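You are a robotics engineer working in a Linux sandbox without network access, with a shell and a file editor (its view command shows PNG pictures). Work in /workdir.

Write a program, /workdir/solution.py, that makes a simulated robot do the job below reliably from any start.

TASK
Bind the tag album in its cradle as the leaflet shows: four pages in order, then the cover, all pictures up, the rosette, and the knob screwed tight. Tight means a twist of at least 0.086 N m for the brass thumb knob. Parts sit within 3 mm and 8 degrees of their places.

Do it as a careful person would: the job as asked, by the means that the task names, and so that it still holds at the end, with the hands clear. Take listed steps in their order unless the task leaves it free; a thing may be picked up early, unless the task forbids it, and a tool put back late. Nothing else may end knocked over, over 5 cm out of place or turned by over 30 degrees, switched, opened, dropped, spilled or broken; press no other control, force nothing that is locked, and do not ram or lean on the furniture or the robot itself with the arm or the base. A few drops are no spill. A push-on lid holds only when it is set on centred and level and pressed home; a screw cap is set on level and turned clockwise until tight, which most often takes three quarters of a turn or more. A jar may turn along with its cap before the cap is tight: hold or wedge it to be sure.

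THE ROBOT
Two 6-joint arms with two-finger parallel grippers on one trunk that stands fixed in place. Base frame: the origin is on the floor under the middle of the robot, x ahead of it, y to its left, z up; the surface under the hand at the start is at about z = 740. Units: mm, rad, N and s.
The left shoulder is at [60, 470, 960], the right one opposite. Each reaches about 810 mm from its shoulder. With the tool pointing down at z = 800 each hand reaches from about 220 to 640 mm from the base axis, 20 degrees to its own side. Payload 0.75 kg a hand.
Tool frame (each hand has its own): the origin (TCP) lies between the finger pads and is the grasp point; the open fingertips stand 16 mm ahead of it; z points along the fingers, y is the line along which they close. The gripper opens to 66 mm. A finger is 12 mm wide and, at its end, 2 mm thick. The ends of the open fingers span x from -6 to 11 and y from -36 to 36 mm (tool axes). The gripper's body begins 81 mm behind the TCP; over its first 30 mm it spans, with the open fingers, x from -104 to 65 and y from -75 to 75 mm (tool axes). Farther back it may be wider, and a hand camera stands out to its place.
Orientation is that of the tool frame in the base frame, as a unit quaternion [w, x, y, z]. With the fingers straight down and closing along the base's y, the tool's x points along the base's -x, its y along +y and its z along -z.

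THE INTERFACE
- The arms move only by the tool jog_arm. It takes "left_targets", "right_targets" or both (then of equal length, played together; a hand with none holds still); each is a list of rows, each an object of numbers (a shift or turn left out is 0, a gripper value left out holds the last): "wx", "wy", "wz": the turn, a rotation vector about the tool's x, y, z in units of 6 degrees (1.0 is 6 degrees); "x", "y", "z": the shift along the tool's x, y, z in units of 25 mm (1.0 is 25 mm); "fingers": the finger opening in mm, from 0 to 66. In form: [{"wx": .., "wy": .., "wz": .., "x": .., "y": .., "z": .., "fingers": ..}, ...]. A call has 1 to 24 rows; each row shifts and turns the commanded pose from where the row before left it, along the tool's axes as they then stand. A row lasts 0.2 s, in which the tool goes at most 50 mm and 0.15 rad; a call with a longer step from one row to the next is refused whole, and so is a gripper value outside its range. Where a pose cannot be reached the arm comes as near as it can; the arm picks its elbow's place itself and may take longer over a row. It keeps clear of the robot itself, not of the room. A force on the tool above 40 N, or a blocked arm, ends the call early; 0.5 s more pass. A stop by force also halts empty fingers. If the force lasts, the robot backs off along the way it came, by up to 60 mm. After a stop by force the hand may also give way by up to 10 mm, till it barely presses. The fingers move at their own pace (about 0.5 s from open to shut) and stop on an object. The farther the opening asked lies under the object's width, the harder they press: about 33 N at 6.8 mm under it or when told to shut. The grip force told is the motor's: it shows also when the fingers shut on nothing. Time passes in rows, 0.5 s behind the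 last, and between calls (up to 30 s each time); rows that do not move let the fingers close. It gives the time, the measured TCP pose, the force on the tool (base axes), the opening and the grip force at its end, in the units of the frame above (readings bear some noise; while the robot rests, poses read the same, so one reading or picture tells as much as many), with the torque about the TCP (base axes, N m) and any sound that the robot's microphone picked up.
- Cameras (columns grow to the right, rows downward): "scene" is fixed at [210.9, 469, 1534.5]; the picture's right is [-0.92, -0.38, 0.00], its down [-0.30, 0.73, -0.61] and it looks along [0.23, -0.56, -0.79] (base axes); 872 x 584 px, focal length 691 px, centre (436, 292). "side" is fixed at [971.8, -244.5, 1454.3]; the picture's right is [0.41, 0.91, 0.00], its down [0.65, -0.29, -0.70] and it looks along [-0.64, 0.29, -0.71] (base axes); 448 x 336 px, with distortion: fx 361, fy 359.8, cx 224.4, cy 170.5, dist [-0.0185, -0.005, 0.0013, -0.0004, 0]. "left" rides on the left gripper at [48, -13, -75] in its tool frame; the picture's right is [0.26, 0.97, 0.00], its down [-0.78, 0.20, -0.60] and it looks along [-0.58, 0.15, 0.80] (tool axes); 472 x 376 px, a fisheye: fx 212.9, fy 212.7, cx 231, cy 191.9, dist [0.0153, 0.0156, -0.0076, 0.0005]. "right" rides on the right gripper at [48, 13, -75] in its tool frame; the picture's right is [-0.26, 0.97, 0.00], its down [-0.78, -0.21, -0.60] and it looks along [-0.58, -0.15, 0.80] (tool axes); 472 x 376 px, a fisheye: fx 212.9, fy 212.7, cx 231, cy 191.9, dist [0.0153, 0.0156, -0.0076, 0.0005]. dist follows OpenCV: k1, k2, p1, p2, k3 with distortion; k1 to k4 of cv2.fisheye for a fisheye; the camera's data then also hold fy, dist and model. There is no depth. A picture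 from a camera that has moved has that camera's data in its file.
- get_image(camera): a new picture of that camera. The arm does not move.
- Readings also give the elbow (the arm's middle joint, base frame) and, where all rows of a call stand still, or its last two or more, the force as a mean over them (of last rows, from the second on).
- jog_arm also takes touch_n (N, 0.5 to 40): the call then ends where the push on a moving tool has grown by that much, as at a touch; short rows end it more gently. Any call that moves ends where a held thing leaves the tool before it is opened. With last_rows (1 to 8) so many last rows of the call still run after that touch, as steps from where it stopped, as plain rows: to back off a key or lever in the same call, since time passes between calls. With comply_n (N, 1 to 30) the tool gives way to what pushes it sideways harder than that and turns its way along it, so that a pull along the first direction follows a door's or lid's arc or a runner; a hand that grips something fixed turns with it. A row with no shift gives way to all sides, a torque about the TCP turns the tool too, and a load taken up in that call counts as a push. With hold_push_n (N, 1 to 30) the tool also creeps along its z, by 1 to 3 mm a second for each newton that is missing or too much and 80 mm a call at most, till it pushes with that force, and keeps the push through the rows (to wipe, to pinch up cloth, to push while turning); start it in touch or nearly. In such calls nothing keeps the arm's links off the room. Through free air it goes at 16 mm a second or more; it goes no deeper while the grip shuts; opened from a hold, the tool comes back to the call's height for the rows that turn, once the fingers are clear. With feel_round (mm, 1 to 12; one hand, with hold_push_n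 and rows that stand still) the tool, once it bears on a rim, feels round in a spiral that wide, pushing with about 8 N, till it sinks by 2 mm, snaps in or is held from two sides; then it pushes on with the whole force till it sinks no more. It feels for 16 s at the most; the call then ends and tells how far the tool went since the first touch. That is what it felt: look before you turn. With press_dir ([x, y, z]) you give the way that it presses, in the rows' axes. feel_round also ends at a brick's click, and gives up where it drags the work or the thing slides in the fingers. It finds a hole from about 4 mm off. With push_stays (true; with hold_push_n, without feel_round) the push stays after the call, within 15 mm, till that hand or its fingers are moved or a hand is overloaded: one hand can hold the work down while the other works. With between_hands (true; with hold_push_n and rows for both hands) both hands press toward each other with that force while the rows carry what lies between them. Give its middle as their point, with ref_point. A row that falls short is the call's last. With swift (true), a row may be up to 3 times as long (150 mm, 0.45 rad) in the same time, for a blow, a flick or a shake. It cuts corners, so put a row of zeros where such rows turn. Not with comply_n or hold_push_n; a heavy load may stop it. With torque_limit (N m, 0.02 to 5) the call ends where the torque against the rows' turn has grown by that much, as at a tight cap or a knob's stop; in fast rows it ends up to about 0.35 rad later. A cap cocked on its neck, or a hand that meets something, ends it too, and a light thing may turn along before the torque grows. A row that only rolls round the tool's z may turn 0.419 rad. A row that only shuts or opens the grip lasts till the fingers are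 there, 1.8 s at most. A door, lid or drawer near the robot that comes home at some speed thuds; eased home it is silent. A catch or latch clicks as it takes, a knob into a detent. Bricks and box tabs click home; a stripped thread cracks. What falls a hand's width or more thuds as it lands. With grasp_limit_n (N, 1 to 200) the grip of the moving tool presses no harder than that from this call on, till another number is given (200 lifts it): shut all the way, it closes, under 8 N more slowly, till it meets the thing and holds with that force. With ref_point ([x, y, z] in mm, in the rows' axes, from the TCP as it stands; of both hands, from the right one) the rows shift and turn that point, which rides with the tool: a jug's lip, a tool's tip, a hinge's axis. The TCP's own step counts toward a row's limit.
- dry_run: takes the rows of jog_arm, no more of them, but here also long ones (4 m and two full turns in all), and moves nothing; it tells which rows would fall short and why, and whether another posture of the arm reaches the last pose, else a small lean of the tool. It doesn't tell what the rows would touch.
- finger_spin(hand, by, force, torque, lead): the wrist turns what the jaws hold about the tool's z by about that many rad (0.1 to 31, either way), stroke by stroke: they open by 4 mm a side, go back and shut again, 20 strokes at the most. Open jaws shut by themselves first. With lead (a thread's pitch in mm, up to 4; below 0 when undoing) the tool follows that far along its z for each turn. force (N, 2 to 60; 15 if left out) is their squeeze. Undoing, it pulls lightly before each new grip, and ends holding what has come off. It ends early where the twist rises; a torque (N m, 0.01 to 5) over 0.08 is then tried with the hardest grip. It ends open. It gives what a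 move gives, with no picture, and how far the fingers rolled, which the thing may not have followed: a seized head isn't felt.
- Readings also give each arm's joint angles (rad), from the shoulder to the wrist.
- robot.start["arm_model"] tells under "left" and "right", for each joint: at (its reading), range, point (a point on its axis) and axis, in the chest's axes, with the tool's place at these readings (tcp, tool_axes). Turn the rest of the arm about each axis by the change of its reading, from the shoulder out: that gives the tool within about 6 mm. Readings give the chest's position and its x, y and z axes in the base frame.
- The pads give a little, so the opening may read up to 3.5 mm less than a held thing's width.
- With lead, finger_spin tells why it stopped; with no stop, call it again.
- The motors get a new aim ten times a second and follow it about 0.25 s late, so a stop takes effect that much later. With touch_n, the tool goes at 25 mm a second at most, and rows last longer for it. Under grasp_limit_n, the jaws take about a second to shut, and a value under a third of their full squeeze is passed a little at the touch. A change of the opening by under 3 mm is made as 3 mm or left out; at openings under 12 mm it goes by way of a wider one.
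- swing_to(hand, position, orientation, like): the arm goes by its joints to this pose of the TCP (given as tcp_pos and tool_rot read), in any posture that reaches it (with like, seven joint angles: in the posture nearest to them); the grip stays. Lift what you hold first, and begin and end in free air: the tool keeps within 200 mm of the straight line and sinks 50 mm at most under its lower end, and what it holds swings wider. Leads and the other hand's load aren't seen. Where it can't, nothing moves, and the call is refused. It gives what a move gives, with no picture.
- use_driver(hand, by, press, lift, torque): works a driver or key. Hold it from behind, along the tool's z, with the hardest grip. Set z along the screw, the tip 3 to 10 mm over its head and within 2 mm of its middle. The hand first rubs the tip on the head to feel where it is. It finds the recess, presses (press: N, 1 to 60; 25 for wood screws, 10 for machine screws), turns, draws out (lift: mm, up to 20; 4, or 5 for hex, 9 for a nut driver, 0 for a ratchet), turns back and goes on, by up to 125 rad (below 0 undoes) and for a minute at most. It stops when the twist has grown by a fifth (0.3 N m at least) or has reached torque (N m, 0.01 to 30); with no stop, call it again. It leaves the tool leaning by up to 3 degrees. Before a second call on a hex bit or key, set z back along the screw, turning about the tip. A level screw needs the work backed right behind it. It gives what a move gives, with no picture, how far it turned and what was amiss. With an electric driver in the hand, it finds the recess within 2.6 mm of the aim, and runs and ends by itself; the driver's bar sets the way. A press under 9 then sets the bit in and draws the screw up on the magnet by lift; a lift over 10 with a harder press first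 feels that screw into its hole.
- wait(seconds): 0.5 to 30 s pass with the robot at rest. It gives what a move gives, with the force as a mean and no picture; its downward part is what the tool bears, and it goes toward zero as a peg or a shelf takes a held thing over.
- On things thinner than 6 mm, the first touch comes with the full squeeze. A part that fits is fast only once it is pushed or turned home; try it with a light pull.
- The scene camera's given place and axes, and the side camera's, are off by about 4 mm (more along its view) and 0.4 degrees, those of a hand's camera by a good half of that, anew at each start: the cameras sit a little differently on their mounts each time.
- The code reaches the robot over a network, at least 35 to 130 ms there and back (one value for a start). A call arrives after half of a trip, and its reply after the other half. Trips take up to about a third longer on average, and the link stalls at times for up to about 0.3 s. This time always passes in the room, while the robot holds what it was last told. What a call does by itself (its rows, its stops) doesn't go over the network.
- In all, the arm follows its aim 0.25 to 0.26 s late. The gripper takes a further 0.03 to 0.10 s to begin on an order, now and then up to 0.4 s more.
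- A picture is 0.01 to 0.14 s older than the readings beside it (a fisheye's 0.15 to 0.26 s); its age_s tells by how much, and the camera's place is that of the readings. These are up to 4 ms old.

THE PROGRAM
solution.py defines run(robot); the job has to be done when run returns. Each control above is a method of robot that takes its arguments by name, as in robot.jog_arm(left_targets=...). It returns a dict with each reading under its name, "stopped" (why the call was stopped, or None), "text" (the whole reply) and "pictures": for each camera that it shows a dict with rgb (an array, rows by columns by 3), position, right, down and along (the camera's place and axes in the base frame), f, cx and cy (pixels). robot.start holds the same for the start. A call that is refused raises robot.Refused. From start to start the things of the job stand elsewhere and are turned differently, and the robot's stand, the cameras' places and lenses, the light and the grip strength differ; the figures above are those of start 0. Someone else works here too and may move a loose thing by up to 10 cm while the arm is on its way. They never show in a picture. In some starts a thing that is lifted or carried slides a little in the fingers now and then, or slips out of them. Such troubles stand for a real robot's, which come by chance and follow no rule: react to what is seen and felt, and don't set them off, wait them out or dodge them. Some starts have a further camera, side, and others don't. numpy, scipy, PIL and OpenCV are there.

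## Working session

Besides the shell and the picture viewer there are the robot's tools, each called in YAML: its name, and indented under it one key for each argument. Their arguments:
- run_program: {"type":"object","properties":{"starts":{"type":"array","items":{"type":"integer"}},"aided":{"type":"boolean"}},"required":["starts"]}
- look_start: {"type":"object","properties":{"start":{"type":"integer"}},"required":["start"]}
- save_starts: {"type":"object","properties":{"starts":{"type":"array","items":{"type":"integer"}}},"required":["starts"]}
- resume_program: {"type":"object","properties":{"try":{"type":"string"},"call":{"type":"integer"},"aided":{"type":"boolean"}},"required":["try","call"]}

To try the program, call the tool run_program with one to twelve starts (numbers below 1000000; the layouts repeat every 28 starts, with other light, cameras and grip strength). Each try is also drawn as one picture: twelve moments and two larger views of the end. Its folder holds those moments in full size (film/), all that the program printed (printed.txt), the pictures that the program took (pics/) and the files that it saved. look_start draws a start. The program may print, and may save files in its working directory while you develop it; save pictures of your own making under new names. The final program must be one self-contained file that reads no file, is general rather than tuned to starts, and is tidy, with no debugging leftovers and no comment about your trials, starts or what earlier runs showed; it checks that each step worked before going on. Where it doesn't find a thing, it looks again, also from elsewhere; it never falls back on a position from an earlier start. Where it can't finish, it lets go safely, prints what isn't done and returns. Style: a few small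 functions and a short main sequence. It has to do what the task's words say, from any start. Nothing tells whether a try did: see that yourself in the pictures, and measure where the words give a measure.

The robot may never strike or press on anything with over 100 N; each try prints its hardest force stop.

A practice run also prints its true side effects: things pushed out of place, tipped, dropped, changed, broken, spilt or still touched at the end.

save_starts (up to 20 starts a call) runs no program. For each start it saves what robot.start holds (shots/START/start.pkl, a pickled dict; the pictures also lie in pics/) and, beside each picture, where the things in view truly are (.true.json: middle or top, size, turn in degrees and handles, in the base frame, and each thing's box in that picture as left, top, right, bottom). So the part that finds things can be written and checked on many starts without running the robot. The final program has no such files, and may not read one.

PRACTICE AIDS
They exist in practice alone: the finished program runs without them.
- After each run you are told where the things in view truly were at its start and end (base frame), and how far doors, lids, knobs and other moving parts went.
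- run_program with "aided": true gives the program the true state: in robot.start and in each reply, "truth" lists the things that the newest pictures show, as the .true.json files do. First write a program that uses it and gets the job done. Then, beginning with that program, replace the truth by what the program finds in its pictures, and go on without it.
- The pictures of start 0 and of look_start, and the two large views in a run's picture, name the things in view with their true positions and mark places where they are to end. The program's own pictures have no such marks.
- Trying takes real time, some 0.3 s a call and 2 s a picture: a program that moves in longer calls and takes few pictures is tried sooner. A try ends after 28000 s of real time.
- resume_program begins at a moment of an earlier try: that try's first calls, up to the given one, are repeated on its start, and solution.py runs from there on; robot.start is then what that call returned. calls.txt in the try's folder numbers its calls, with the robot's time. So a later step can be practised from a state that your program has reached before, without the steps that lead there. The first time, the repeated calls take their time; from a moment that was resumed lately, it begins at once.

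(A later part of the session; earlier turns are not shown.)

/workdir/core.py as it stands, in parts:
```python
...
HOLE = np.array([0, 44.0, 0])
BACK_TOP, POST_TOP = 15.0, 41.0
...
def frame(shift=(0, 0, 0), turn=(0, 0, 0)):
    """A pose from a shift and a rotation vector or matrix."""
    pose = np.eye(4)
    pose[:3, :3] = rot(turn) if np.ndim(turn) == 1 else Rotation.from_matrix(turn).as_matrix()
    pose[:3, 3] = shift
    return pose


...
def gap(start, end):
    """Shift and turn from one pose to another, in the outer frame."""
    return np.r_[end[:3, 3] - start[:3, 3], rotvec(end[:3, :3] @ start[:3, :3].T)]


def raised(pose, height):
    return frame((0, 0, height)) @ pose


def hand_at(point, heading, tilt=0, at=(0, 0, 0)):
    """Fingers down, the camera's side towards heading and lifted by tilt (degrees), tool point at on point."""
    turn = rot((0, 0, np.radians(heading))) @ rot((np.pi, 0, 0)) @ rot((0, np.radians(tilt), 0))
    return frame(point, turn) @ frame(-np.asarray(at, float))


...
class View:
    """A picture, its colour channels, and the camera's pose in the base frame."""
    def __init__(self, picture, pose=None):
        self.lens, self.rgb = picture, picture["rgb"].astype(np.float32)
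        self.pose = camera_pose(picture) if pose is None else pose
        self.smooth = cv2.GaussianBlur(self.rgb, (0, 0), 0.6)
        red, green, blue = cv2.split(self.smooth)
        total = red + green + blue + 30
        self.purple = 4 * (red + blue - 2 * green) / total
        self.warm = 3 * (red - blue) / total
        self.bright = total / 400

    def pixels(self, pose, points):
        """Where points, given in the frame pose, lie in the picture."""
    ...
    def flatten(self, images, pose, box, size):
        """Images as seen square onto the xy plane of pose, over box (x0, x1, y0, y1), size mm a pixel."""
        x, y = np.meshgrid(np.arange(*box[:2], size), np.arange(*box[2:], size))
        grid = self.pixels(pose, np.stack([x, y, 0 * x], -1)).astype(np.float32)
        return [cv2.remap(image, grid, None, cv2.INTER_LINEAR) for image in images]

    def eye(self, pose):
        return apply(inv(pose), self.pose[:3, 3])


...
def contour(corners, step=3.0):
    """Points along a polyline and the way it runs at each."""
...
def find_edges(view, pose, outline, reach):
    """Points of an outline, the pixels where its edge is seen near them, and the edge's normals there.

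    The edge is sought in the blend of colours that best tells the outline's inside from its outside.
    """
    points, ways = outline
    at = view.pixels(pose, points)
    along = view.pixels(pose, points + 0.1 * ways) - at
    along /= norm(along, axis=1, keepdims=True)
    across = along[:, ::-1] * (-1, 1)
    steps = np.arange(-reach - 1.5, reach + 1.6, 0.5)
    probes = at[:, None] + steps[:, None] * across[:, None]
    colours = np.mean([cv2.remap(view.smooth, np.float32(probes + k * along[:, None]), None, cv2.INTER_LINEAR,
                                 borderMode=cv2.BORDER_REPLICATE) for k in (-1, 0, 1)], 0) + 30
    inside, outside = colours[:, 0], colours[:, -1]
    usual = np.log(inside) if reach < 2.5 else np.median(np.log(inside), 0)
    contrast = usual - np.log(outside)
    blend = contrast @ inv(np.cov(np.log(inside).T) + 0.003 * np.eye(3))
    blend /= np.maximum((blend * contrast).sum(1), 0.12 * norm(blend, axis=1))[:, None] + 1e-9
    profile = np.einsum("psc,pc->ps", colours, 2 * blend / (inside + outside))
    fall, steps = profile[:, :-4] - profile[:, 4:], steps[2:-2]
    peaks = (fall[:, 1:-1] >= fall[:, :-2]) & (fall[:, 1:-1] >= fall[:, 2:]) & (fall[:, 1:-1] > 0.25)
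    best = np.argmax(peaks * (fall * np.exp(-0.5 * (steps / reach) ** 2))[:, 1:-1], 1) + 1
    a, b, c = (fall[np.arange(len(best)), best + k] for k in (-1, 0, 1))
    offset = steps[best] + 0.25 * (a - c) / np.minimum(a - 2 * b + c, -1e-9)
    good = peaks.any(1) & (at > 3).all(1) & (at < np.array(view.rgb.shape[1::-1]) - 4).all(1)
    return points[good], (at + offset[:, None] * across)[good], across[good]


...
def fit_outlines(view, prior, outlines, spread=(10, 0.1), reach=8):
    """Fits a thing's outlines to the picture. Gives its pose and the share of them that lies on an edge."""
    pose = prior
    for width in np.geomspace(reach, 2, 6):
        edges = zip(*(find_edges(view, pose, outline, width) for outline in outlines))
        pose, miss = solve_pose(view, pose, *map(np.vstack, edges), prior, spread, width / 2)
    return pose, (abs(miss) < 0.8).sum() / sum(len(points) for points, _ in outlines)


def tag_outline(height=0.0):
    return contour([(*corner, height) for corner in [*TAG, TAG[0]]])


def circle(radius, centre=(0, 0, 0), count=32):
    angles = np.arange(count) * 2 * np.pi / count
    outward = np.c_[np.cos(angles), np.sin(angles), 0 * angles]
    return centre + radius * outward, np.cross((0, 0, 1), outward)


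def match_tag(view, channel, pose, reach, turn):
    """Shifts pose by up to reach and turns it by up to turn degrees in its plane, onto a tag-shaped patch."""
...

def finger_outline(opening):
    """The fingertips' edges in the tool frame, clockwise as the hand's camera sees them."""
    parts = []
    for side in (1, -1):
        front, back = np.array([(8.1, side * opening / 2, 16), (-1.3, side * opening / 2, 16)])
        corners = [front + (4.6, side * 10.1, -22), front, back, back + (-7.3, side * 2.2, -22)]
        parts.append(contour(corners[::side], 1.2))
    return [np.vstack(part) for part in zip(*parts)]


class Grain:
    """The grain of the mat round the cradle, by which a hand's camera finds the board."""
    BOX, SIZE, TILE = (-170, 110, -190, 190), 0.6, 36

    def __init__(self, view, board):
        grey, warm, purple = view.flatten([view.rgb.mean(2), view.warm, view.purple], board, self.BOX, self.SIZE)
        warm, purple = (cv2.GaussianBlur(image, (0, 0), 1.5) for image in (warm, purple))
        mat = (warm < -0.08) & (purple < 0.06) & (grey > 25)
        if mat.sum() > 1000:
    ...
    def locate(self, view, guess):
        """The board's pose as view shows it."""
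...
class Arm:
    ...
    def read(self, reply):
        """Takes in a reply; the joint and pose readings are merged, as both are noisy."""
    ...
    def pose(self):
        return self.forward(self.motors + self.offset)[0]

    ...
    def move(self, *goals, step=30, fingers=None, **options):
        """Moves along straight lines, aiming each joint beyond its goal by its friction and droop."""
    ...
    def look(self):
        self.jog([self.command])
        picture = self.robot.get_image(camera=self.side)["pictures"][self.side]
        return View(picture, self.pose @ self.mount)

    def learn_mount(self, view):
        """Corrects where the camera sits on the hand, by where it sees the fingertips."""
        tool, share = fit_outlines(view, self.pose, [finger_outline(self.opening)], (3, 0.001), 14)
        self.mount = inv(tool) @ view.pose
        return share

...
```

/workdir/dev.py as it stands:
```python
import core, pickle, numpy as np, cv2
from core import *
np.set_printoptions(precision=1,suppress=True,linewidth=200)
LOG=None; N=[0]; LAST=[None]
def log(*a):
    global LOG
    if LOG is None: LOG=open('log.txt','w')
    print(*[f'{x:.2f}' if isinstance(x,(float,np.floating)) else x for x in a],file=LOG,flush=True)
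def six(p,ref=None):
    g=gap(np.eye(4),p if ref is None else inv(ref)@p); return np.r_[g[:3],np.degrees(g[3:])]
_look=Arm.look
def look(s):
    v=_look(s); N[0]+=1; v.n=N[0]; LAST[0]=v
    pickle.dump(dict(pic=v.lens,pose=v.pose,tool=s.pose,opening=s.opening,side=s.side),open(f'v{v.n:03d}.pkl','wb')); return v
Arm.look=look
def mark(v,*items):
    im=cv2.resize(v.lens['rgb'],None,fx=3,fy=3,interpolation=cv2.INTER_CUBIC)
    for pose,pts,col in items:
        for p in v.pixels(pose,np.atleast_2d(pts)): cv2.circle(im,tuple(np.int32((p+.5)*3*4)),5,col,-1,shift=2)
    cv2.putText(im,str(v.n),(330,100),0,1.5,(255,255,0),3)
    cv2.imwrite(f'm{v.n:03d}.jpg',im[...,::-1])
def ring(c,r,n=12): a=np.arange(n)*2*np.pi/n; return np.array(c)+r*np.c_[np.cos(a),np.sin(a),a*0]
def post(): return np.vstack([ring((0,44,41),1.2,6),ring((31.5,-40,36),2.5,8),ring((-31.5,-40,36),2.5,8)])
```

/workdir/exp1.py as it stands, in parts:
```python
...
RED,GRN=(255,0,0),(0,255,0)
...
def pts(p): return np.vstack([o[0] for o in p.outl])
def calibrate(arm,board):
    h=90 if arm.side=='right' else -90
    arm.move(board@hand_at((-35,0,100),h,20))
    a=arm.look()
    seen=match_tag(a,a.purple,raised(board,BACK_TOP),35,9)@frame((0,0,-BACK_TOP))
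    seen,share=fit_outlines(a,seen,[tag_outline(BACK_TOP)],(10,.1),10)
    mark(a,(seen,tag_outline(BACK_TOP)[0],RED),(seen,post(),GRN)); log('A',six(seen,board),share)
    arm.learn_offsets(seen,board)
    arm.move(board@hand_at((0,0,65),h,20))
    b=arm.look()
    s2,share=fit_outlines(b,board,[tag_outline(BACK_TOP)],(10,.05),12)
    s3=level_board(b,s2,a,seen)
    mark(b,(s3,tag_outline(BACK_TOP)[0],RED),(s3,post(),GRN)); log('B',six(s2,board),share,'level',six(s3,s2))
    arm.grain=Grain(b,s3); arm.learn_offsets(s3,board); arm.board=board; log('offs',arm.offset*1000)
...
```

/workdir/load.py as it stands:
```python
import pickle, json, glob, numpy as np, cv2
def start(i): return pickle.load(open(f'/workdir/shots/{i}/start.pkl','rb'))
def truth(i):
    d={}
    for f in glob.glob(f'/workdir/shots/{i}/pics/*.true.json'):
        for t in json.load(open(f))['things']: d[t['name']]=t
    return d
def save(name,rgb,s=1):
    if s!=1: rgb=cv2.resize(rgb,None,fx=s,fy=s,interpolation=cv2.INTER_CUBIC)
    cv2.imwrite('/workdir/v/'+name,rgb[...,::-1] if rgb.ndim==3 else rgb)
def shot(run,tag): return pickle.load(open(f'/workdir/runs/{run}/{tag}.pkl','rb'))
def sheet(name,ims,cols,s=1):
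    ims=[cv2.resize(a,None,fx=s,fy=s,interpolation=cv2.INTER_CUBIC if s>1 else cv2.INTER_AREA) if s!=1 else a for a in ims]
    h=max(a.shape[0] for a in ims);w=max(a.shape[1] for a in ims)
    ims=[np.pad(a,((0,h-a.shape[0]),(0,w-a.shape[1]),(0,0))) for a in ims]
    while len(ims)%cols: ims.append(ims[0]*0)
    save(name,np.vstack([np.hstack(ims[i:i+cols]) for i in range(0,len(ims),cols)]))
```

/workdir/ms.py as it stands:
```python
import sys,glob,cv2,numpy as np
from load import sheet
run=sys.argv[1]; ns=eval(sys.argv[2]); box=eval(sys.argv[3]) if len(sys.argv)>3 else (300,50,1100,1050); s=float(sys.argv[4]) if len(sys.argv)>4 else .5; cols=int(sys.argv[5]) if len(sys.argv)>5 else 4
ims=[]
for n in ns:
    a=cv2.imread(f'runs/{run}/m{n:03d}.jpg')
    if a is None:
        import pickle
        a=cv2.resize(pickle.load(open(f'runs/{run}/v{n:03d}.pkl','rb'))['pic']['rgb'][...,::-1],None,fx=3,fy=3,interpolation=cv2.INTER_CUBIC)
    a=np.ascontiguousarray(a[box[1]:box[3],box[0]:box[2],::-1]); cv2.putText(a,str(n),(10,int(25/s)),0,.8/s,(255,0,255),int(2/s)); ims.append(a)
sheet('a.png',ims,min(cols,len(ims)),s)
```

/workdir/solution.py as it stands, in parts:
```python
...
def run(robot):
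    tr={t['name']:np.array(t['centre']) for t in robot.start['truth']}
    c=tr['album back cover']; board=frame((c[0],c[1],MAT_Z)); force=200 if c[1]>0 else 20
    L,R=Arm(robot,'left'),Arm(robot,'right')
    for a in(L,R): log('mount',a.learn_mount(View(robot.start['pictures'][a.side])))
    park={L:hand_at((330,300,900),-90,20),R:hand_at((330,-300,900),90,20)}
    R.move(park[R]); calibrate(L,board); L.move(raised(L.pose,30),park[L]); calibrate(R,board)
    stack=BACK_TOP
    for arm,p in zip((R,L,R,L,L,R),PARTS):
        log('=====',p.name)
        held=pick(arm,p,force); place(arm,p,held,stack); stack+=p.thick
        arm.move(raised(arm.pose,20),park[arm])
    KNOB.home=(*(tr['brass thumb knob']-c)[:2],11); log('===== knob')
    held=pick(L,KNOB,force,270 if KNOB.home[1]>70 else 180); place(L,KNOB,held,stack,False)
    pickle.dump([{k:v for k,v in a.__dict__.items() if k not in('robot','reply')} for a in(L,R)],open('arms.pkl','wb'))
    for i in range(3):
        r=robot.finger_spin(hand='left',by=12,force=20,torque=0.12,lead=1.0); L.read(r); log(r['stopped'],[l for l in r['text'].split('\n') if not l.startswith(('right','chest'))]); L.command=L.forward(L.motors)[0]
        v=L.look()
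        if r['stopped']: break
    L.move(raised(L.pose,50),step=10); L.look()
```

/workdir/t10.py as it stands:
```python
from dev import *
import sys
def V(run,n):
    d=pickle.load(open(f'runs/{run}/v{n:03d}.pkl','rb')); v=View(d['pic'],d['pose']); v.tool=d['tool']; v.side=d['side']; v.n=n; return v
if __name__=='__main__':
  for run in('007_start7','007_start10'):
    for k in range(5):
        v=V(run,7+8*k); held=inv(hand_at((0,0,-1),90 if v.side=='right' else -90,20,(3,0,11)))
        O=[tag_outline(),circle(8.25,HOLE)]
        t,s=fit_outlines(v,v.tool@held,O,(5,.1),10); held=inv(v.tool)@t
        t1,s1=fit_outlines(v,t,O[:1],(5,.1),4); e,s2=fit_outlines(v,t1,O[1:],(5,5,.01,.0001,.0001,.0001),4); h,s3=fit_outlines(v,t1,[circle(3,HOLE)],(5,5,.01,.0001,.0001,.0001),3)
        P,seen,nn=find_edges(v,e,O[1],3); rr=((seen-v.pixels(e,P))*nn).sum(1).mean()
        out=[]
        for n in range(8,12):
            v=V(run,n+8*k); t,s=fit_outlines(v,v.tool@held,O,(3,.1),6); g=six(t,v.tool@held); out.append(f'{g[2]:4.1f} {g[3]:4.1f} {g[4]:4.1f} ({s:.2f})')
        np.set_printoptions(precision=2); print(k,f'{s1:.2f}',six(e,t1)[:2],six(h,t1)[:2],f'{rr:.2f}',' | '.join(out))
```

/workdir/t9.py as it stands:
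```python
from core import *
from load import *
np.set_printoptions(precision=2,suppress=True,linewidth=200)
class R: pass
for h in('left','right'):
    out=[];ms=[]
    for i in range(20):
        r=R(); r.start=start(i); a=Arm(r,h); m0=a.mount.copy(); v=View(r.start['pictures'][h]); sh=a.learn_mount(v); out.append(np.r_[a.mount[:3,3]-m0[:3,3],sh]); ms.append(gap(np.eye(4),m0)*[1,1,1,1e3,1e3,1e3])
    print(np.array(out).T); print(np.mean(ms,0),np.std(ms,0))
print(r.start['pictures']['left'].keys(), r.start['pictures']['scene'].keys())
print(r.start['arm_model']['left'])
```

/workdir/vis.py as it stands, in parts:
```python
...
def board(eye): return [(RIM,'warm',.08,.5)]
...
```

```bash
cd /workdir; cat runs/008_start10/log.txt; head -22 runs/008_start7/log.txt | cut -c1-220; python3 ms.py 008_start7 "[3,4,9,10]"; cp v/a.png v/b.png; python3 ms.py 008_start10 "[3,4]"; python3 -c "
import cv2,numpy as np; cv2.imwrite('v/a.png',np.hstack([cv2.imread('v/b.png'),cv2.imread('v/a.png')])[:,:,:])"
```

```text
mount 0.87
mount 0.91
A [-0.   4.4  0.7 -0.1  1.2  0.7] 0.81
B [-0.  -1.1 -0.   0.8 -0.2  0.1] 0.92 level [ 0.  -0.  -0.1 -0.5 -0.4  0.1]
offs [  5.9   1.5   3.8   0.5 -13.3 -13.6]
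A [ 1.2 -6.9  7.3 -5.5  9.2  3.1] 0.61
mount 0.96
mount 0.88
A [ 1.   0.2  0.5 -0.4 -0.9 -0.3] 0.82
B [ 0.2  0.6  0.7  0.   1.2 -0. ] 0.92 level [ 0.  -0.   0.  -0.3 -0.   0. ]
offs [  6.9   4.4  -7.6 -15.3   3.6  18.8]
A [ -4.4 -12.6   8.4  -5.5  11.8   0.9] 0.62
B [ -2.    6.6 -24.7  -1.3  -1.4   4. ] 0.21 level [ 1.3 -0.3  2.4  0.7 -8.3 -0.6]
offs [  -0.5   -6.8   44.3   13.3 -142.8   90.1]
===== pink
hover 5 [12.2 -9.2 -5.3 -0.7 -0.4 -6.2] 1.00
low [ 0.4  0.6  0.2 -0.3 -0.2 -0. ] 1.00
 at0 [-0.3  0.7  0.1]
grip 53.30 18.50
held 7 [ 1.   0.4  0.4 -0.  -0.4 -0. ] 1.00 53.30
hi 8 slid [ 0.  -0.  -0.   0.   0.1  0. ] 1.00 hole [ 3.2 -0.  53.4] ang [-4.4  0.7 -0.8]
lo 9 slid [ 0.   0.  -0.  -0.   0.1  0. ] 0.99 hole [ 0.8  1.9 45.3] ang [-3.2  0.1 -0.1]
   [ 0.3  1.1 43.3] [ 0.6  1.5 43.4] [-1.1 -0.6 39.8] [ 0.6  0.2 41.2] [-0.1 -1.6 39.9] [-0.9  0.  37.9] [ 0.   0.6 37. ] [ 0.1  0.2 35.9]
in 10 slid [-0.  -0.  -0.   0.   0.1 -0. ] 0.99 hole [ 0.3  0.7 35.6] ang [-3.   0.  -0.1]
   [ 0.6  1.1 35.1] [ 2.   1.6 33.8] [ 0.9  0.4 30.3] [ 1.3  0.3 30.3] [ 1.4  0.5 30.3] [ 1.5  0.8 30.5] [ 1.5  1.1 30.4] [ 1.4  1.3 30.5] [ 1.3  1.2 30.5] [ 1.2  1.4 30.6]
down 11 slid [-0.  -0.1  0.2  5.6 -0.7 -0. ] 0.99 hole [ 1.4  1.6 34.9] ang [ 3.  -1.   0.1]
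END 12 [ 0.5 -1.2  3.5  2.3 -3.8 -1.2] 0.15
===== green[ WARN:0@0.021] global loadsave.cpp:275 findDecoder imread_('runs/008_start10/m004.jpg'): can't open/read file: check file path/integrity
```

View /workdir/v/a.png

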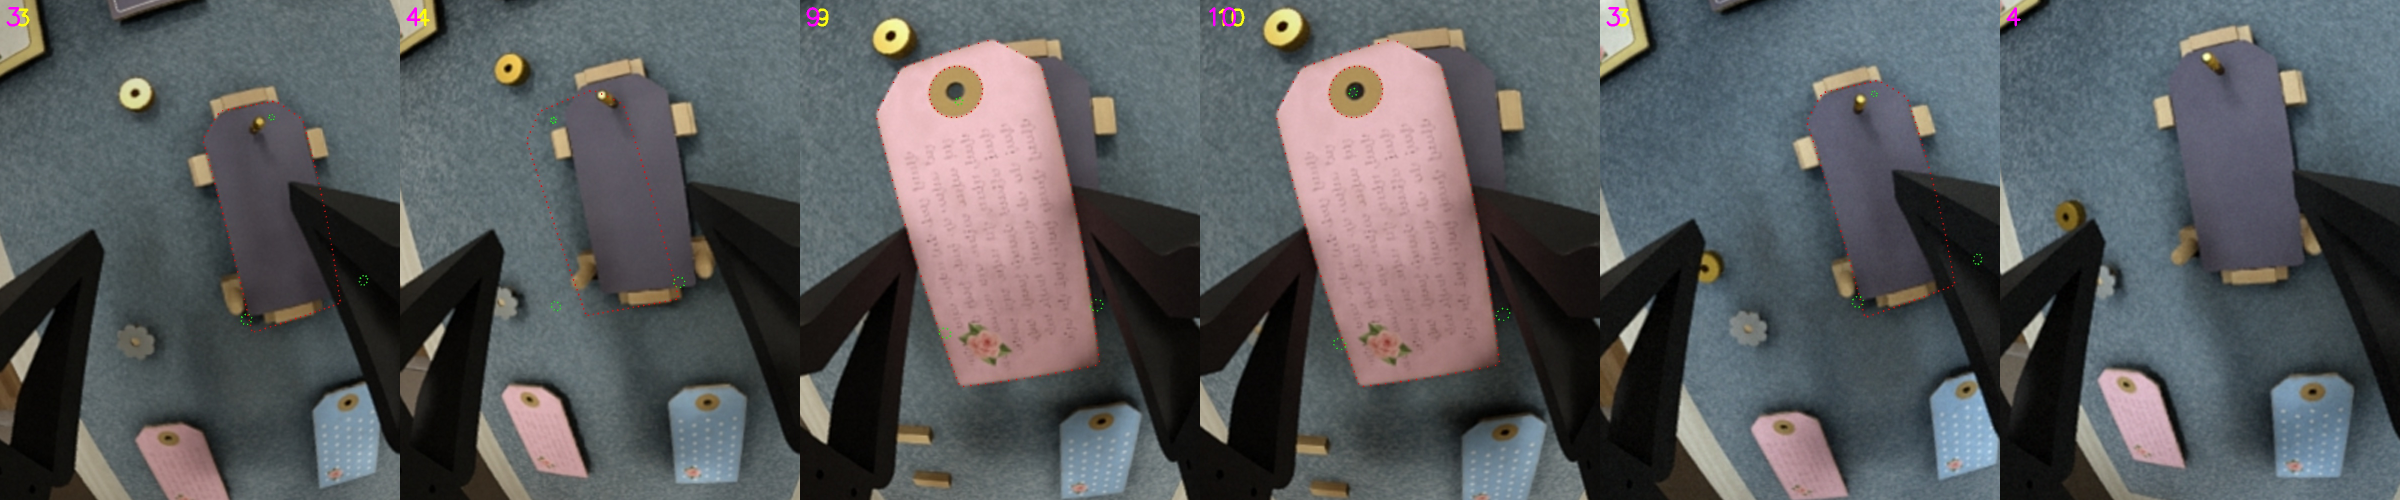

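```bash
cd /workdir; python3 - <<'E'
s=open('core.py').read()
s=s.replace('''        self.bright = total / 400
''','''        self.bright = total / 400
        self.clear = np.pad(np.ones(np.subtract(total.shape, 8), np.float32), 4)
''')
s=s.replace('''    def eye(self, pose):''','''    def hide(self, pose, points):
        """Marks what lies behind a polygon as not to be used."""
        corners = [np.int32(self.pixels(pose, points))]
        cv2.fillPoly(self.clear, corners, 0)
        cv2.polylines(self.clear, corners, True, 0, 7)

    def shows(self, pose, points):
        return self.sample(self.clear, self.pixels(pose, points)[None])[0] > 0.9

    @staticmethod
    def sample(image, pixels):
        return cv2.remap(image, np.float32(pixels), None, cv2.INTER_LINEAR)

    def eye(self, pose):''')
s=s.replace('''        grid = self.pixels(pose, np.stack([x, y, 0 * x], -1)).astype(np.float32)
        return [cv2.remap(image, grid, None, cv2.INTER_LINEAR) for image in images]''','''        grid = self.pixels(pose, np.stack([x, y, 0 * x], -1))
        return [self.sample(image, grid) for image in images]''')
s=s.replace('''    colours = np.mean([cv2.remap(view.smooth, np.float32(probes + k * along[:, None]), None, cv2.INTER_LINEAR,
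                                 borderMode=cv2.BORDER_REPLICATE) for k in (-1, 0, 1)], 0) + 30''','''    colours = np.mean([view.sample(view.smooth, probes + k * along[:, None]) for k in (-1, 0, 1)], 0) + 30''')
s=s.replace('''    good = peaks.any(1) & (at > 3).all(1) & (at < np.array(view.rgb.shape[1::-1]) - 4).all(1)
    return points[good], (at + offset[:, None] * across)[good], across[good]''','''    seen = at + offset[:, None] * across
    good = peaks.any(1) & view.shows(pose, points) & (view.sample(view.clear, seen[None])[0] > 0.9)
    return points[good], seen[good], across[good]''')
s=s.replace('''    return pose, (abs(miss) < 0.8).sum() / sum(len(points) for points, _ in outlines)''','''    shown = view.shows(pose, np.vstack([points for points, _ in outlines]))
    return pose, (abs(miss) < 0.8).sum() / max(shown.sum(), len(shown) / 2)''')
a=s.index('def finger_outline'); b=s.index('class Grain')
s=s[:a]+'''def finger_outlines(opening, length):
    """The fingers' edges in the tool frame, as the hand's camera sees them, from their tips back by length."""
    outlines = []
    for side in (1, -1):
        front, back = np.array([(8.1, side * opening / 2, 16), (-1.3, side * opening / 2, 16)])
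        corners = [front + length * np.array([0.21, side * 0.46, -1]), front,
                   back, back + length * np.array([-0.33, side * 0.1, -1])]
        outlines.append(contour(corners[::side], 1.2))
    return outlines


'''+s[b:]
s=s.replace("[finger_outline(self.opening)]","finger_outlines(self.opening, 22)")
s=s.replace('''        return View(picture, self.pose @ self.mount)
''','''        view = View(picture, self.pose @ self.mount)
        for points, _ in finger_outlines(self.opening, 80):
            view.hide(self.pose, points)
        return view
''')
open('core.py','w').write(s)
s=open('exp1.py').read()
s=s.replace("arm.move(board@hand_at((-35,0,100),h,20))","arm.move(board@hand_at((0,-h/4,105),h,20))")
s=s.replace("s2,share=fit_outlines(b,board,[tag_outline(BACK_TOP)],(10,.05),12)","s2=match_tag(b,b.purple,raised(board,BACK_TOP),15,3)@frame((0,0,-BACK_TOP)); s2,share=fit_outlines(b,s2,[tag_outline(BACK_TOP)],(10,.05),8); assert share>.7")
open('exp1.py','w').write(s)
s=open('dev.py').read()
s=s.replace("    for pose,pts,col in items:","    im[cv2.dilate(cv2.Canny(cv2.resize(np.uint8(v.clear*255),None,fx=3,fy=3),50,100),np.ones((2,2)))>0]=(0,90,255)\n    for pose,pts,col in items:")
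open('dev.py','w').write(s)
E
python3 t9.py | sed -n '3,4p;8,9p'
```

```text
 [ 1.36 -4.4   1.18 -2.24 -4.18 -2.71  5.02 -0.86 -1.11 -5.94 -3.04 -1.88 -1.26 -0.39 -3.02 -2.52 -3.46 -2.15 -2.83 -1.74]
 [ 0.82  0.88  0.82  0.82  0.89  0.96  0.8   0.97  0.86  0.96  0.87  0.86  0.89  0.88  0.86  0.88  0.88  0.88  0.91  0.9 ]]
 [-1.73 -0.14  2.59 -1.35 -1.16 -2.25  0.26 -1.53 -1.38  0.86 -1.59 -2.52 -1.23  1.59 -1.69 -4.3   0.66  1.33  0.13 -1.41]
 [ 0.88  0.8   0.86  0.89  0.86  0.87  0.87  0.88  0.87  0.88  0.9   0.82  0.87  0.83  0.87  0.92  0.89  0.85  0.82  0.89]]
```

run_program:
  starts: [7,10]
  aided: true

```text
start 7: the program crashed; ended at 20 s after 14 calls; force stops 0; side effects: none; picture: runs/009_start7/film.png
truly, at the start (base frame, mm): pink tag page middle [339.0, -205.0, 759.0], turned -90.0 degrees; green tag page middle [514.0, 175.0, 759.0], turned -90.0 degrees; blue tag page middle [474.0, -205.0, 759.0], turned -90.0 degrees; yellow tag page middle [314.0, 175.0, 759.0], turned -90.0 degrees; album front cover middle [414.0, 175.0, 759.0], turned -90.0 degrees; rosette washer middle [344.0, -75.0, 759.0], turned -90.0 degrees; brass thumb knob middle [388.0, 68.0, 753.0], turned -96.0 degrees; album back cover middle [444.0, -15.0, 774.0], turned -90.0 degrees; album project board middle [414.0, -15.0, 762.0], turned -90.0 degrees
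truly, at the end (base frame, mm): pink tag page middle [339.0, -205.0, 759.0], turned -90.0 degrees; green tag page middle [514.0, 175.0, 759.0], turned -90.0 degrees; blue tag page middle [474.0, -205.0, 759.0], turned -90.0 degrees; yellow tag page middle [314.0, 175.0, 759.0], turned -90.0 degrees; album front cover middle [414.0, 175.0, 759.0], turned -90.0 degrees; rosette washer middle [344.0, -75.0, 759.0], turned -90.0 degrees; brass thumb knob middle [388.0, 68.0, 753.0], turned -96.0 degrees; album back cover middle [444.0, -15.0, 774.0], turned -90.0 degrees; album project board middle [414.0, -15.0, 762.0], turned -90.0 degrees; album leaflet middle [741.0, -4.0, 873.0], turned -95.0 degrees
Traceback (most recent call last):
  File "solution.py", line 9, in run
    R.move(park[R]); calibrate(L,board); L.move(raised(L.pose,30),park[L]); calibrate(R,board)
                                                                            ~~~~~~~~~^^^^^^^^^
  File "/workdir/exp1.py", line 25, in calibrate
    s2=match_tag(b,b.purple,raised(board,BACK_TOP),15,3)@frame((0,0,-BACK_TOP)); s2,share=fit_outlines(b,s2,[tag_outline(BACK_TOP)],(10,.05),8); assert share>.7
                                                                                                                                                        ^^^^^^^^
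AssertionError

start 10: the program crashed; ended at 225 s after 218 calls; force stops 0; side effects: album rosette is still touched; picture: runs/009_start10/film.png
truly, at the start (base frame, mm): pink tag page middle [339.0, -155.0, 759.0], turned -90.0 degrees; green tag page middle [514.0, 225.0, 759.0], turned -90.0 degrees; blue tag page middle [474.0, -155.0, 759.0], turned -90.0 degrees; yellow tag page middle [314.0, 225.0, 759.0], turned -90.0 degrees; album front cover middle [414.0, 225.0, 759.0], turned -90.0 degrees; rosette washer middle [344.0, -25.0, 759.0], turned -90.0 degrees; brass thumb knob middle [331.0, 20.0, 753.0], turned 150.0 degrees; album back cover middle [444.0, 35.0, 774.0], turned -90.0 degrees; album project board middle [414.0, 35.0, 762.0], turned -90.0 degrees
truly, at the end (base frame, mm): pink tag page middle [445.0, 35.0, 764.0], turned -90.0 degrees; green tag page middle [444.0, 35.0, 767.0], turned -90.0 degrees; blue tag page middle [444.0, 35.0, 769.0], turned -90.0 degrees; yellow tag page middle [444.0, 35.0, 772.0], turned -90.0 degrees; album front cover middle [444.0, 34.0, 776.0], turned -90.0 degrees; rosette washer middle [439.0, 69.0, 800.0], turned -90.0 degrees; brass thumb knob middle [331.0, 20.0, 753.0], turned 150.0 degrees; album back cover middle [444.0, 35.0, 774.0], turned -90.0 degrees; album project board middle [414.0, 35.0, 762.0], turned -90.0 degrees; album leaflet middle [733.0, -64.0, 873.0], turned -89.0 degrees
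Traceback (most recent call last):
  File "solution.py", line 13, in run
    held=pick(arm,p,force); place(arm,p,held,stack); stack+=p.thick
                            ~~~~~^^^^^^^^^^^^^^^^^^
  File "/workdir/exp1.py", line 64, in place
    arm.move(goal(POST_TOP+9),step=8)
    ~~~~~~~~^^^^^^^^^^^^^^^^^^^^^^^^^
  File "/workdir/core.py", line 374, in move
    before, joints = joints, self.inverse(pose, joints)
                             ~~~~~~~~~~~~^^^^^^^^^^^^^^
  File "/workdir/core.py", line 335, in inverse
    raise Trouble(f"the {self.side} arm cannot reach there")
core.Trouble: the right arm cannot reach there
```

```bash
cd /workdir; cat runs/009_start7/log.txt; grep -E "^(A|B|END|down|grip)" runs/009_start10/log.txt | cut -c1-150;  tail -7 runs/009_start10/log.txt | cut -c1-220; python3 ms.py 009_start7 "[3,4]" "(300,50,1100,1050)" .4; cp v/a.png v/b.png; python3 ms.py 009_start10 "[44,45,47,49]" "(450,250,950,875)" .64; python3 -c "
import cv2,numpy as np; cv2.imwrite('v/a.png',np.hstack([cv2.imread('v/b.png'),cv2.imread('v/a.png')])[:,:,:])"
```

```text
mount 0.97
mount 0.88
A [ 0.8  0.3  1.3 -0.   0.5 -0.3] 0.97
B [-0.3  0.3 -0.4 -0.1  0.5  0. ] 0.94 level [ 0.1  0.   0.2 -0.3 -0.8  0. ]
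offs [  5.6   3.9  -6.3 -10.9   2.6  15.2]
A [  1.1 -14.3  10.7  -0.9 -14.4   1.6] 0.80
A [0.3 3.2 1.4 0.6 0.7 0.9] 0.97
B [ 0.1  0.5 -0.1  0.4  0.3 -0.2] 0.92 level [ 0.1  0.1  0.1 -0.6 -0.5  0.1]
A [ 2.9 -6.8 -5.3 -1.9 -1.6  3.4] 0.98
B [ 0.5  0.6  0.6  0.  -0.2 -0. ] 0.94 level [ 0.   0.2 -0.2 -1.1 -0.  -0. ]
grip 53.00 28.60
down 11 slid [-0.   0.  -0.1 -0.2  0.  -0. ] 0.98 hole [-0.  -0.1 17.1] ang [-3.5  0.1  0.2]
END 12 [ 0.1 -0.1 -0.6  0.2  0.3  0.3] 0.99
grip 53.00 29.00
down 19 slid [ 0.  -0.1  0.1  0.1 -0.3 -0. ] 0.86 hole [-0.8  0.7 21.4] ang [-2.8 -0.2  0.2]
END 20 [-0.6  0.4 -0.4 -0.1  0.8  0.2] 0.96
grip 53.00 29.00
down 27 slid [ 0.   0.  -0.  -0.2  0.2 -0. ] 0.89 hole [-0.4 -0.  23.2] ang [-3.3  0.4  0. ]
END 28 [-0.3 -0.  -0.5  0.4  0.1 -0.3] 1.00
grip 53.00 28.70
down 35 slid [ 0.  -0.   0.   0.1 -0.1 -0. ] 0.93 hole [-0.4 -0.1 26.9] ang [-2.8 -0.1 -0.1]
END 36 [-0.5 -0.2 -0.3  0.   0.5 -0.1] 0.97
grip 53.00 28.60
down 43 slid [ 0.   0.  -0.  -0.1 -0.1  0. ] 0.93 hole [ 0.2 -0.7 28.2] ang [-3.4  0.   0.2]
END 44 [ 0.4 -1.1  2.6  2.2 -1.7  0.1] 0.79
grip 24.00 28.70
hover 45 [ 0.6  0.2  0.  -0.   0.  -0.1] 1.00
low [ 0.1  0.   0.  -0.   0.   0.2] 1.00
 at0 [-0.1  1.1  0.2]
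grip 24.00 28.70
shut [ 0.1 -0.2  0.  -0.   0.  -1. ] 0.98
held 48 [ 0.1  0.1  0.2 -1.5  0.1  0.3] 1.00 24.00
hi 49 slid [ 0.   0.1  0.1 -0.8 -0.2  0.2] 0.98 hole [ -4.6 -10.5  52.3] ang [-1.8 -0.2 -0.5][ WARN:0@0.024] global loadsave.cpp:275 findDecoder imread_('runs/009_start7/m004.jpg'): can't open/read file: check file path/integrity
```

View /workdir/v/a.png

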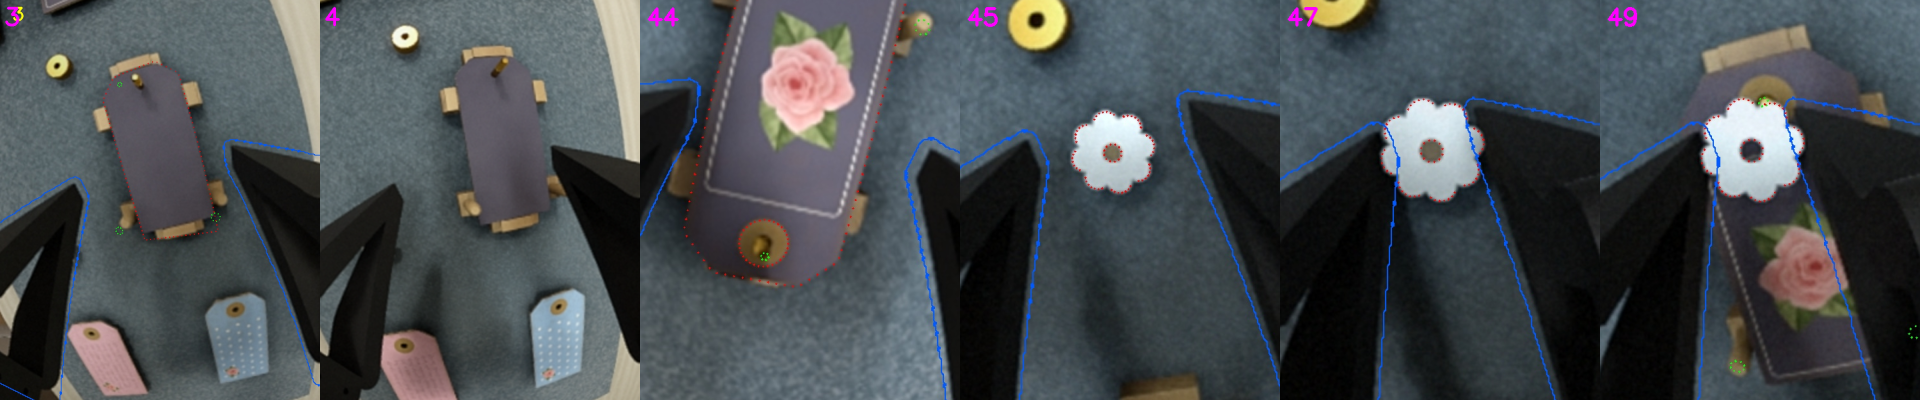

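```bash
cd /workdir; cat > t12.py <<'E'
from dev import *
import core,glob,sys
from load import truth,shot
def V(f):
    d=pickle.load(open(f,'rb')); v=View(d['pic'],d['pose']); v.tool=d['tool']; v.side=d['side']
    for p,_ in finger_outlines(d['opening'],80): v.hide(v.tool,p)
    return v
if __name__=='__main__':
  rng=np.random.default_rng(0); S=[]
  for run in('007_start7','007_start10','009_start7','009_start10'):
    c=truth(int(run.split('start')[1]))['album back cover']['centre']
    for n in(1,3): S.append((V(f'runs/{run}/v{n:03d}.pkl'),frame((c[0],c[1],748))))
  for run,t in(('004_start13','l00'),('004_start13','r00'),('004_start8','r00'),('004_start9','r00')):
    c=truth(int(run.split('start')[1]))['album back cover']['centre']
    try: S.append((View(shot(run,t)['pic']),frame((c[0],c[1],748))))
    except Exception: pass
  for v,B in S:
    res=[]
    for k in range(12):
        d=frame(v.pose[:3,3]+rng.normal(0,1,3)*[5,5,7],rng.normal(0,.035,3))@frame(-v.pose[:3,3]); g=d@B
        t,s=find_back(v,g); res.append(np.r_[six(t,B),s])
    res=np.array(res); m=np.median(res,0); print(m,(abs(res-m)[:,3:5].max(1)>1.5).sum(),res[:,6].min().round(2))
E
python3 - <<'E'
s=open('/workdir/core.py').read()
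s=s.replace("inv(np.cov(np.log(inside).T) + 0.003 * np.eye(3))","inv(np.cov(np.log(inside).T) + np.cov(np.log(outside).T) * (reach > 2.5) + 0.002 * np.eye(3))")
s=s.replace('''def finger_outlines''','''def find_back(view, guess):
    """The board's pose by the back cover's outline, from a rough guess."""
    fits = []
    for height in (-14, 0, 14):
        cover = match_tag(view, view.purple, raised(guess, BACK_TOP + height), 35, 9)
        cover, _ = fit_outlines(view, cover, [tag_outline()], (10, 0.01), 8)
        fits.append(fit_outlines(view, cover, [tag_outline()], (10, 0.1), 4))
    cover, share = max(fits, key=lambda fit: fit[1])
    return cover @ frame((0, 0, -BACK_TOP)), share


def finger_outlines''')
open('/workdir/core.py','w').write(s)
E
time python3 t12.py; python3 t10.py | cut -c1-160
```

```text
[ 0.9  0.3  0.4 -0.3 -0.9 -0.3  1. ] 0 0.96
[ -1.9 -11.1  -1.8  -2.2   1.8   1.2   1. ] 0 0.96
[0.1 4.4 0.7 0.1 0.6 0.7 1. ] 0 0.98
[ 4.1 -4.7 -3.2 -1.5 -1.5  3.5  1. ] 0 0.94
[ 0.8  0.3  1.1 -0.2  0.7 -0.4  1. ] 0 0.96
[ -3.2 -11.1  -1.5  -2.2   2.    1.4   1. ] 0 0.99
[0.3 3.2 1.2 0.5 0.8 0.9 1. ] 0 0.96
[ 2.8 -6.8 -5.4 -2.1 -1.4  3.4  1. ] 0 0.98
[-7.6 -6.5  8.4 -3.1  4.9  5.5  0.9] 0 0.92
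[ 2.8  8.6  7.1  2.7 -1.8  0.2  1. ] 0 0.95
[-0.9 -2.9 -7.4 -2.6 -0.4 -0.5  1. ] 0 0.98
[ 2.7  4.2  7.   3.   1.2 -5.9  1. ] 0 0.98
0 1.00 [-0.   -0.05] [-0.03  0.  ] 0.19 -0.0  0.1 -0.1 (0.98) | -0.0  0.0 -0.0 (1.00) |  0.0  1.3  0.1 (0.96) | -0.0  1.1 -0.0 (0.99)
1 1.00 [-0.15  0.02] [-0.05  0.16] -0.03 -0.0 -0.1  0.2 (1.00) | -0.0 -0.0  0.2 (0.94) |  0.0 -0.1  0.2 (0.96) | -0.2  0.1 -0.0 (0.94)
2 0.80 [0.56 0.58] [0.55 0.65] -0.13  0.3 -0.5  2.5 (0.94) |  0.4 -0.5  2.6 (0.96) |  0.5  0.8  2.6 (0.96) |  0.5  0.7  3.0 (0.96)
3 1.00 [-0.19  0.16] [0.04 0.2 ] -0.17  0.0 -0.3  0.5 (0.91) |  0.1 -0.3  0.5 (0.98) |  0.4  5.3  0.6 (0.90) |  0.5  5.8 -0.1 (0.94)
4 0.98 [-0.16  0.06] [0.06 0.16] 0.19 -0.1 -0.3 -0.1 (0.91) | -0.1 -0.1 -0.1 (0.93) |  0.0  0.0  0.1 (0.90) | -0.0  0.0  0.1 (0.87)
0 1.00 [-0.02 -0.07] [-0.08 -0.02] 0.16 -0.1  0.0 -0.0 (1.00) | -0.1  0.0 -0.0 (0.99) | -0.1  0.0 -0.0 (1.00) | -0.1 -0.2  0.0 (0.93)
1 0.99 [-0.01 -0.05] [-0.02  0.01] 0.08 -0.0 -0.1  0.4 (0.95) | -0.0  0.0  0.2 (0.99) | -0.0  0.1  0.2 (0.98) | -0.1  0.1  0.1 (0.91)
2 0.86 [0.39 0.47] [0.44 0.52] -0.06  0.4 -0.2  2.2 (0.93) |  0.4 -0.4  2.4 (0.94) |  0.5 -0.1  2.5 (0.96) |  0.5 -0.0  2.6 (0.96)
3 1.00 [-0.17  0.16] [0.01 0.25] -0.07  0.0 -0.1  0.5 (0.96) |  0.0 -0.0  0.5 (1.00) |  0.1  0.1  0.5 (1.00) |  0.1  0.1  0.3 (0.99)
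4 1.00 [-0.15  0.02] [-0.04  0.11] 0.17 -0.0 -0.1  0.1 (0.95) | -0.1 -0.0  0.0 (0.93) | -0.0  0.1  0.0 (0.90) | -0.0  0.1 -0.2 (0.88)
real	0m17.846s
user	0m17.480s
sys	0m0.488s
```

```bash
cd /workdir; cat > t13.py <<'E'
from t12 import *
from load import sheet
ims=[]
for run in('007_start7','007_start10'):
    v=V(f'runs/{run}/v023.pkl'); held=inv(hand_at((0,0,-1),90,20,(3,0,11))); O=[tag_outline(),circle(8.25,HOLE)]
    t,s=fit_outlines(v,v.tool@held,O,(5,.1),10); print(six(t,v.tool@held),s)
    im=cv2.resize(v.lens['rgb'],None,fx=3,fy=3,interpolation=cv2.INTER_CUBIC)
    for p in v.pixels(t,O[0][0]): cv2.circle(im,tuple(np.int32((p+.5)*3)),1,(255,0,0),-1)
    for p in find_edges(v,t,O[0],4)[1]: cv2.circle(im,tuple(np.int32((p+.5)*3)),1,(0,255,0),-1)
    ims.append(im[80:880,380:980])
sheet('a.png',ims,2)
E
python3 t13.py
```

```text
[-0.  -0.8  0.2  0.9 -2.7  0.1] 0.7804878048780488
[ 0.  -0.  -0.2  0.4 -2.6  0.2] 0.7786885245901639
```

View /workdir/v/a.png

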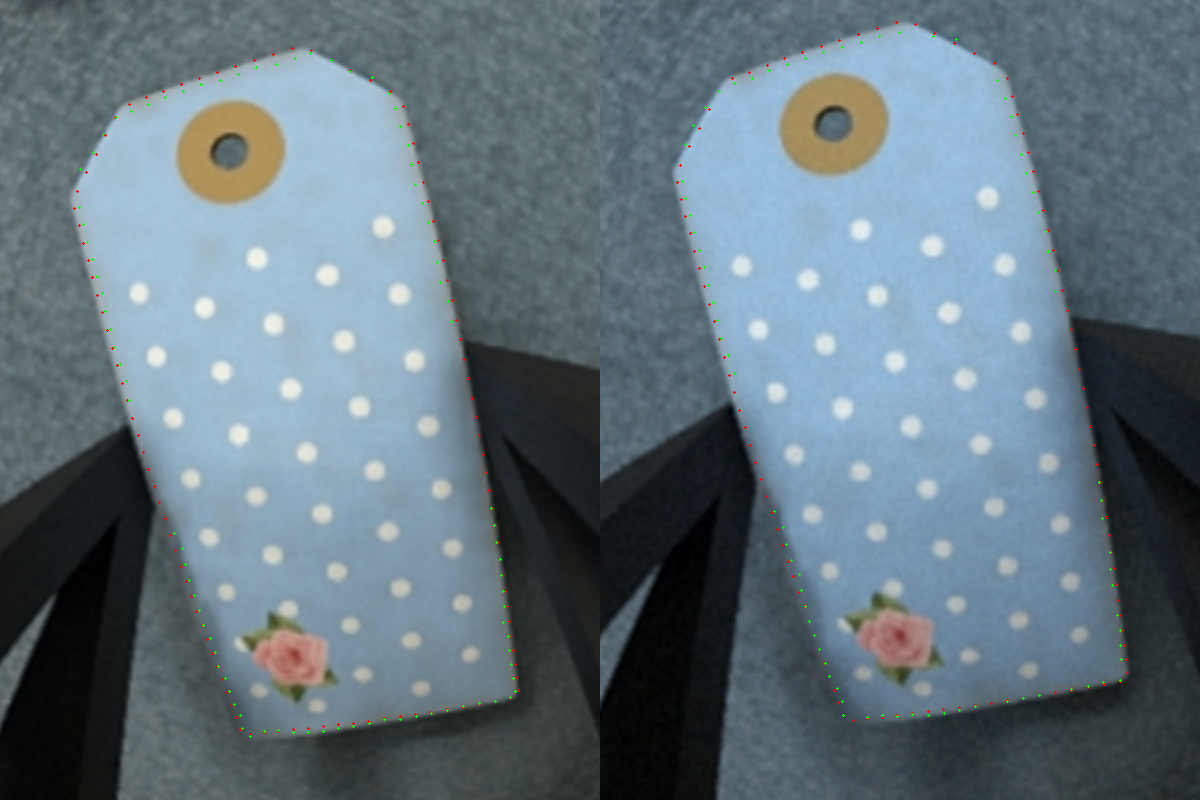

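```bash
cd /workdir; python3 - <<'E'
s=open('/workdir/core.py').read()
a=s.index('    usual = np.log(inside)'); b=s.index('    blend /= np.maximum')
s=s[:a]+'''    near, far = np.log(inside), np.log(outside)
    if reach > 3:
        contrast = np.median(near, 0) - far
        blend = contrast @ inv(np.cov(near.T) + np.cov(far.T) + 0.002 * np.eye(3))
    else:
        contrast, blend = near - far, near - far
'''+s[b:]
s=s.replace("for width in np.geomspace(reach, 2, 6):","for width in (*np.geomspace(reach, 3.5, 3), 3, 3, 2, 2):")
s=s.replace("prior, spread, width / 2)","prior, spread, max(0.6, width - 2))")
open('/workdir/core.py','w').write(s)
E
python3 t12.py | awk '{print $(NF-1),$NF}' | tr '\n' ';'; python3 t10.py | cut -c1-160; python3 t9.py | sed -n '3,4p'
python3 - <<'E'
s=open('/workdir/exp1.py').read()
a=s.index("    seen=match_tag(a"); b=s.index("    mark(a,")
s=s[:a]+"    seen,share=find_back(a,board)\n"+s[b:]
a=s.index("    s2=match_tag(b"); b=s.index("    s3=level")
s=s[:a]+"    s2,share=find_back(b,board); assert share>.7\n"+s[b:]
s+='''    if tag and six(t,seat)[2]>1:
        h=90 if arm.side=='right' else -90; G=hand_at((0,20,stack+p.thick),h,20,(-1.3,0,16))
        arm.move(raised(b@G,15),fingers=24)
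        for z in (8,4,0,-3): arm.move(raised(b@G,z),step=5); log('  press',z,gap(b@G,arm.pose)[:3],arm.reply[arm.side+'_force'])
        arm.move(raised(b@hand_at((0,0,stack),h,20,p.pinch),45),step=15,fingers=66)
        v=arm.look(); b=arm.grain.locate(v,arm.board); seat=b@frame(HOLE+(0,0,stack)-under); t,share=fit_outlines(v,seat,p.outl,(5,.1),8); arm.board=b
        log('END2',v.n,six(t,seat),share); mark(v,(t,pts(p),RED),(b,post(),GRN))
'''
open('/workdir/exp1.py','w').write(s)
s=open('/workdir/solution.py').read()
s=s.replace("(R,L,R,L,L,R)","(R,L,R,L,L,L)").replace("force=200 if c[1]>0 else 20","force=20")
open('/workdir/solution.py','w').write(s)
E
```

```text
1 0.84;0 0.7;0 0.76;7 0.77;0 0.82;2 0.85;2 0.81;0 0.81;0 0.81;1 0.84;4 0.82;0 0.88;0 1.00 [ 0.03 -0.01] [0.   0.07] 0.23 -0.1  0.2 -0.2 (0.99) | -0.1  0.1 -0.1 (1.00) |  0.0  1.4  0.0 (0.95) | -0.0  1.2  0.2 (0.95)
1 0.97 [-0.03  0.13] [0.06 0.36] -0.00 -0.0  0.1  0.2 (0.99) |  0.0  0.1  0.1 (0.93) |  0.0 -0.1 -0.0 (0.95) |  0.0  0.2  0.0 (0.92)
2 0.89 [0.05 0.03] [-0.01  0.11] 0.19 -0.1  0.1  0.1 (0.98) | -0.0  0.1  0.1 (0.99) |  0.1  1.5  0.1 (0.98) |  0.1  1.5  0.2 (0.97)
3 0.98 [0.04 0.15] [0.2  0.14] 0.03 -0.1 -0.3  0.2 (0.93) | -0.0 -0.3  0.3 (0.94) |  0.2  5.1  0.5 (0.93) |  0.3  5.5  0.2 (0.96)
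4 0.92 [-0.05 -0.02] [0.11 0.18] 0.42 -0.1 -0.2 -0.1 (0.91) | -0.1  0.1  0.0 (0.92) | -0.0  0.3  0.3 (0.91) | -0.1  0.3  0.2 (0.89)
0 1.00 [ 0.02 -0.02] [-0.04  0.04] 0.20 -0.1  0.1 -0.0 (0.96) | -0.1  0.1 -0.1 (0.98) | -0.1  0.1  0.0 (1.00) | -0.1  0.1  0.1 (0.93)
1 0.98 [-0.02  0.08] [-0.05  0.17] 0.10 -0.0  0.1  0.1 (0.97) | -0.0  0.1  0.0 (0.97) |  0.0 -0.0  0.1 (0.97) |  0.0  0.1  0.1 (0.90)
2 0.90 [0.05 0.06] [0.06 0.1 ] 0.16 -0.0  0.1  0.1 (0.94) | -0.1  0.0  0.1 (0.98) | -0.0  0.5  0.2 (1.00) | -0.0  0.6  0.3 (1.00)
3 0.99 [0.03 0.02] [0.13 0.15] 0.18 -0.1 -0.1  0.1 (0.98) | -0.1 -0.0  0.1 (1.00) | -0.0 -0.0  0.1 (1.00) | -0.0  0.0  0.0 (0.99)
4 0.93 [-0.03  0.04] [0.02 0.17] 0.31 -0.1 -0.2 -0.1 (0.90) | -0.1 -0.1  0.0 (0.91) | -0.1  0.1  0.0 (0.93) | -0.1  0.1  0.2 (0.89)
 [ 0.98 -4.78  0.95 -2.72 -4.46 -3.11  4.77 -1.16 -1.55 -5.81 -3.21 -2.16 -1.66 -0.39 -3.23 -2.89 -3.64 -2.31 -3.06 -2.12]
 [ 0.82  0.84  0.82  0.82  0.86  0.89  0.8   0.88  0.83  0.88  0.85  0.83  0.86  0.76  0.86  0.86  0.84  0.78  0.85  0.84]]
```

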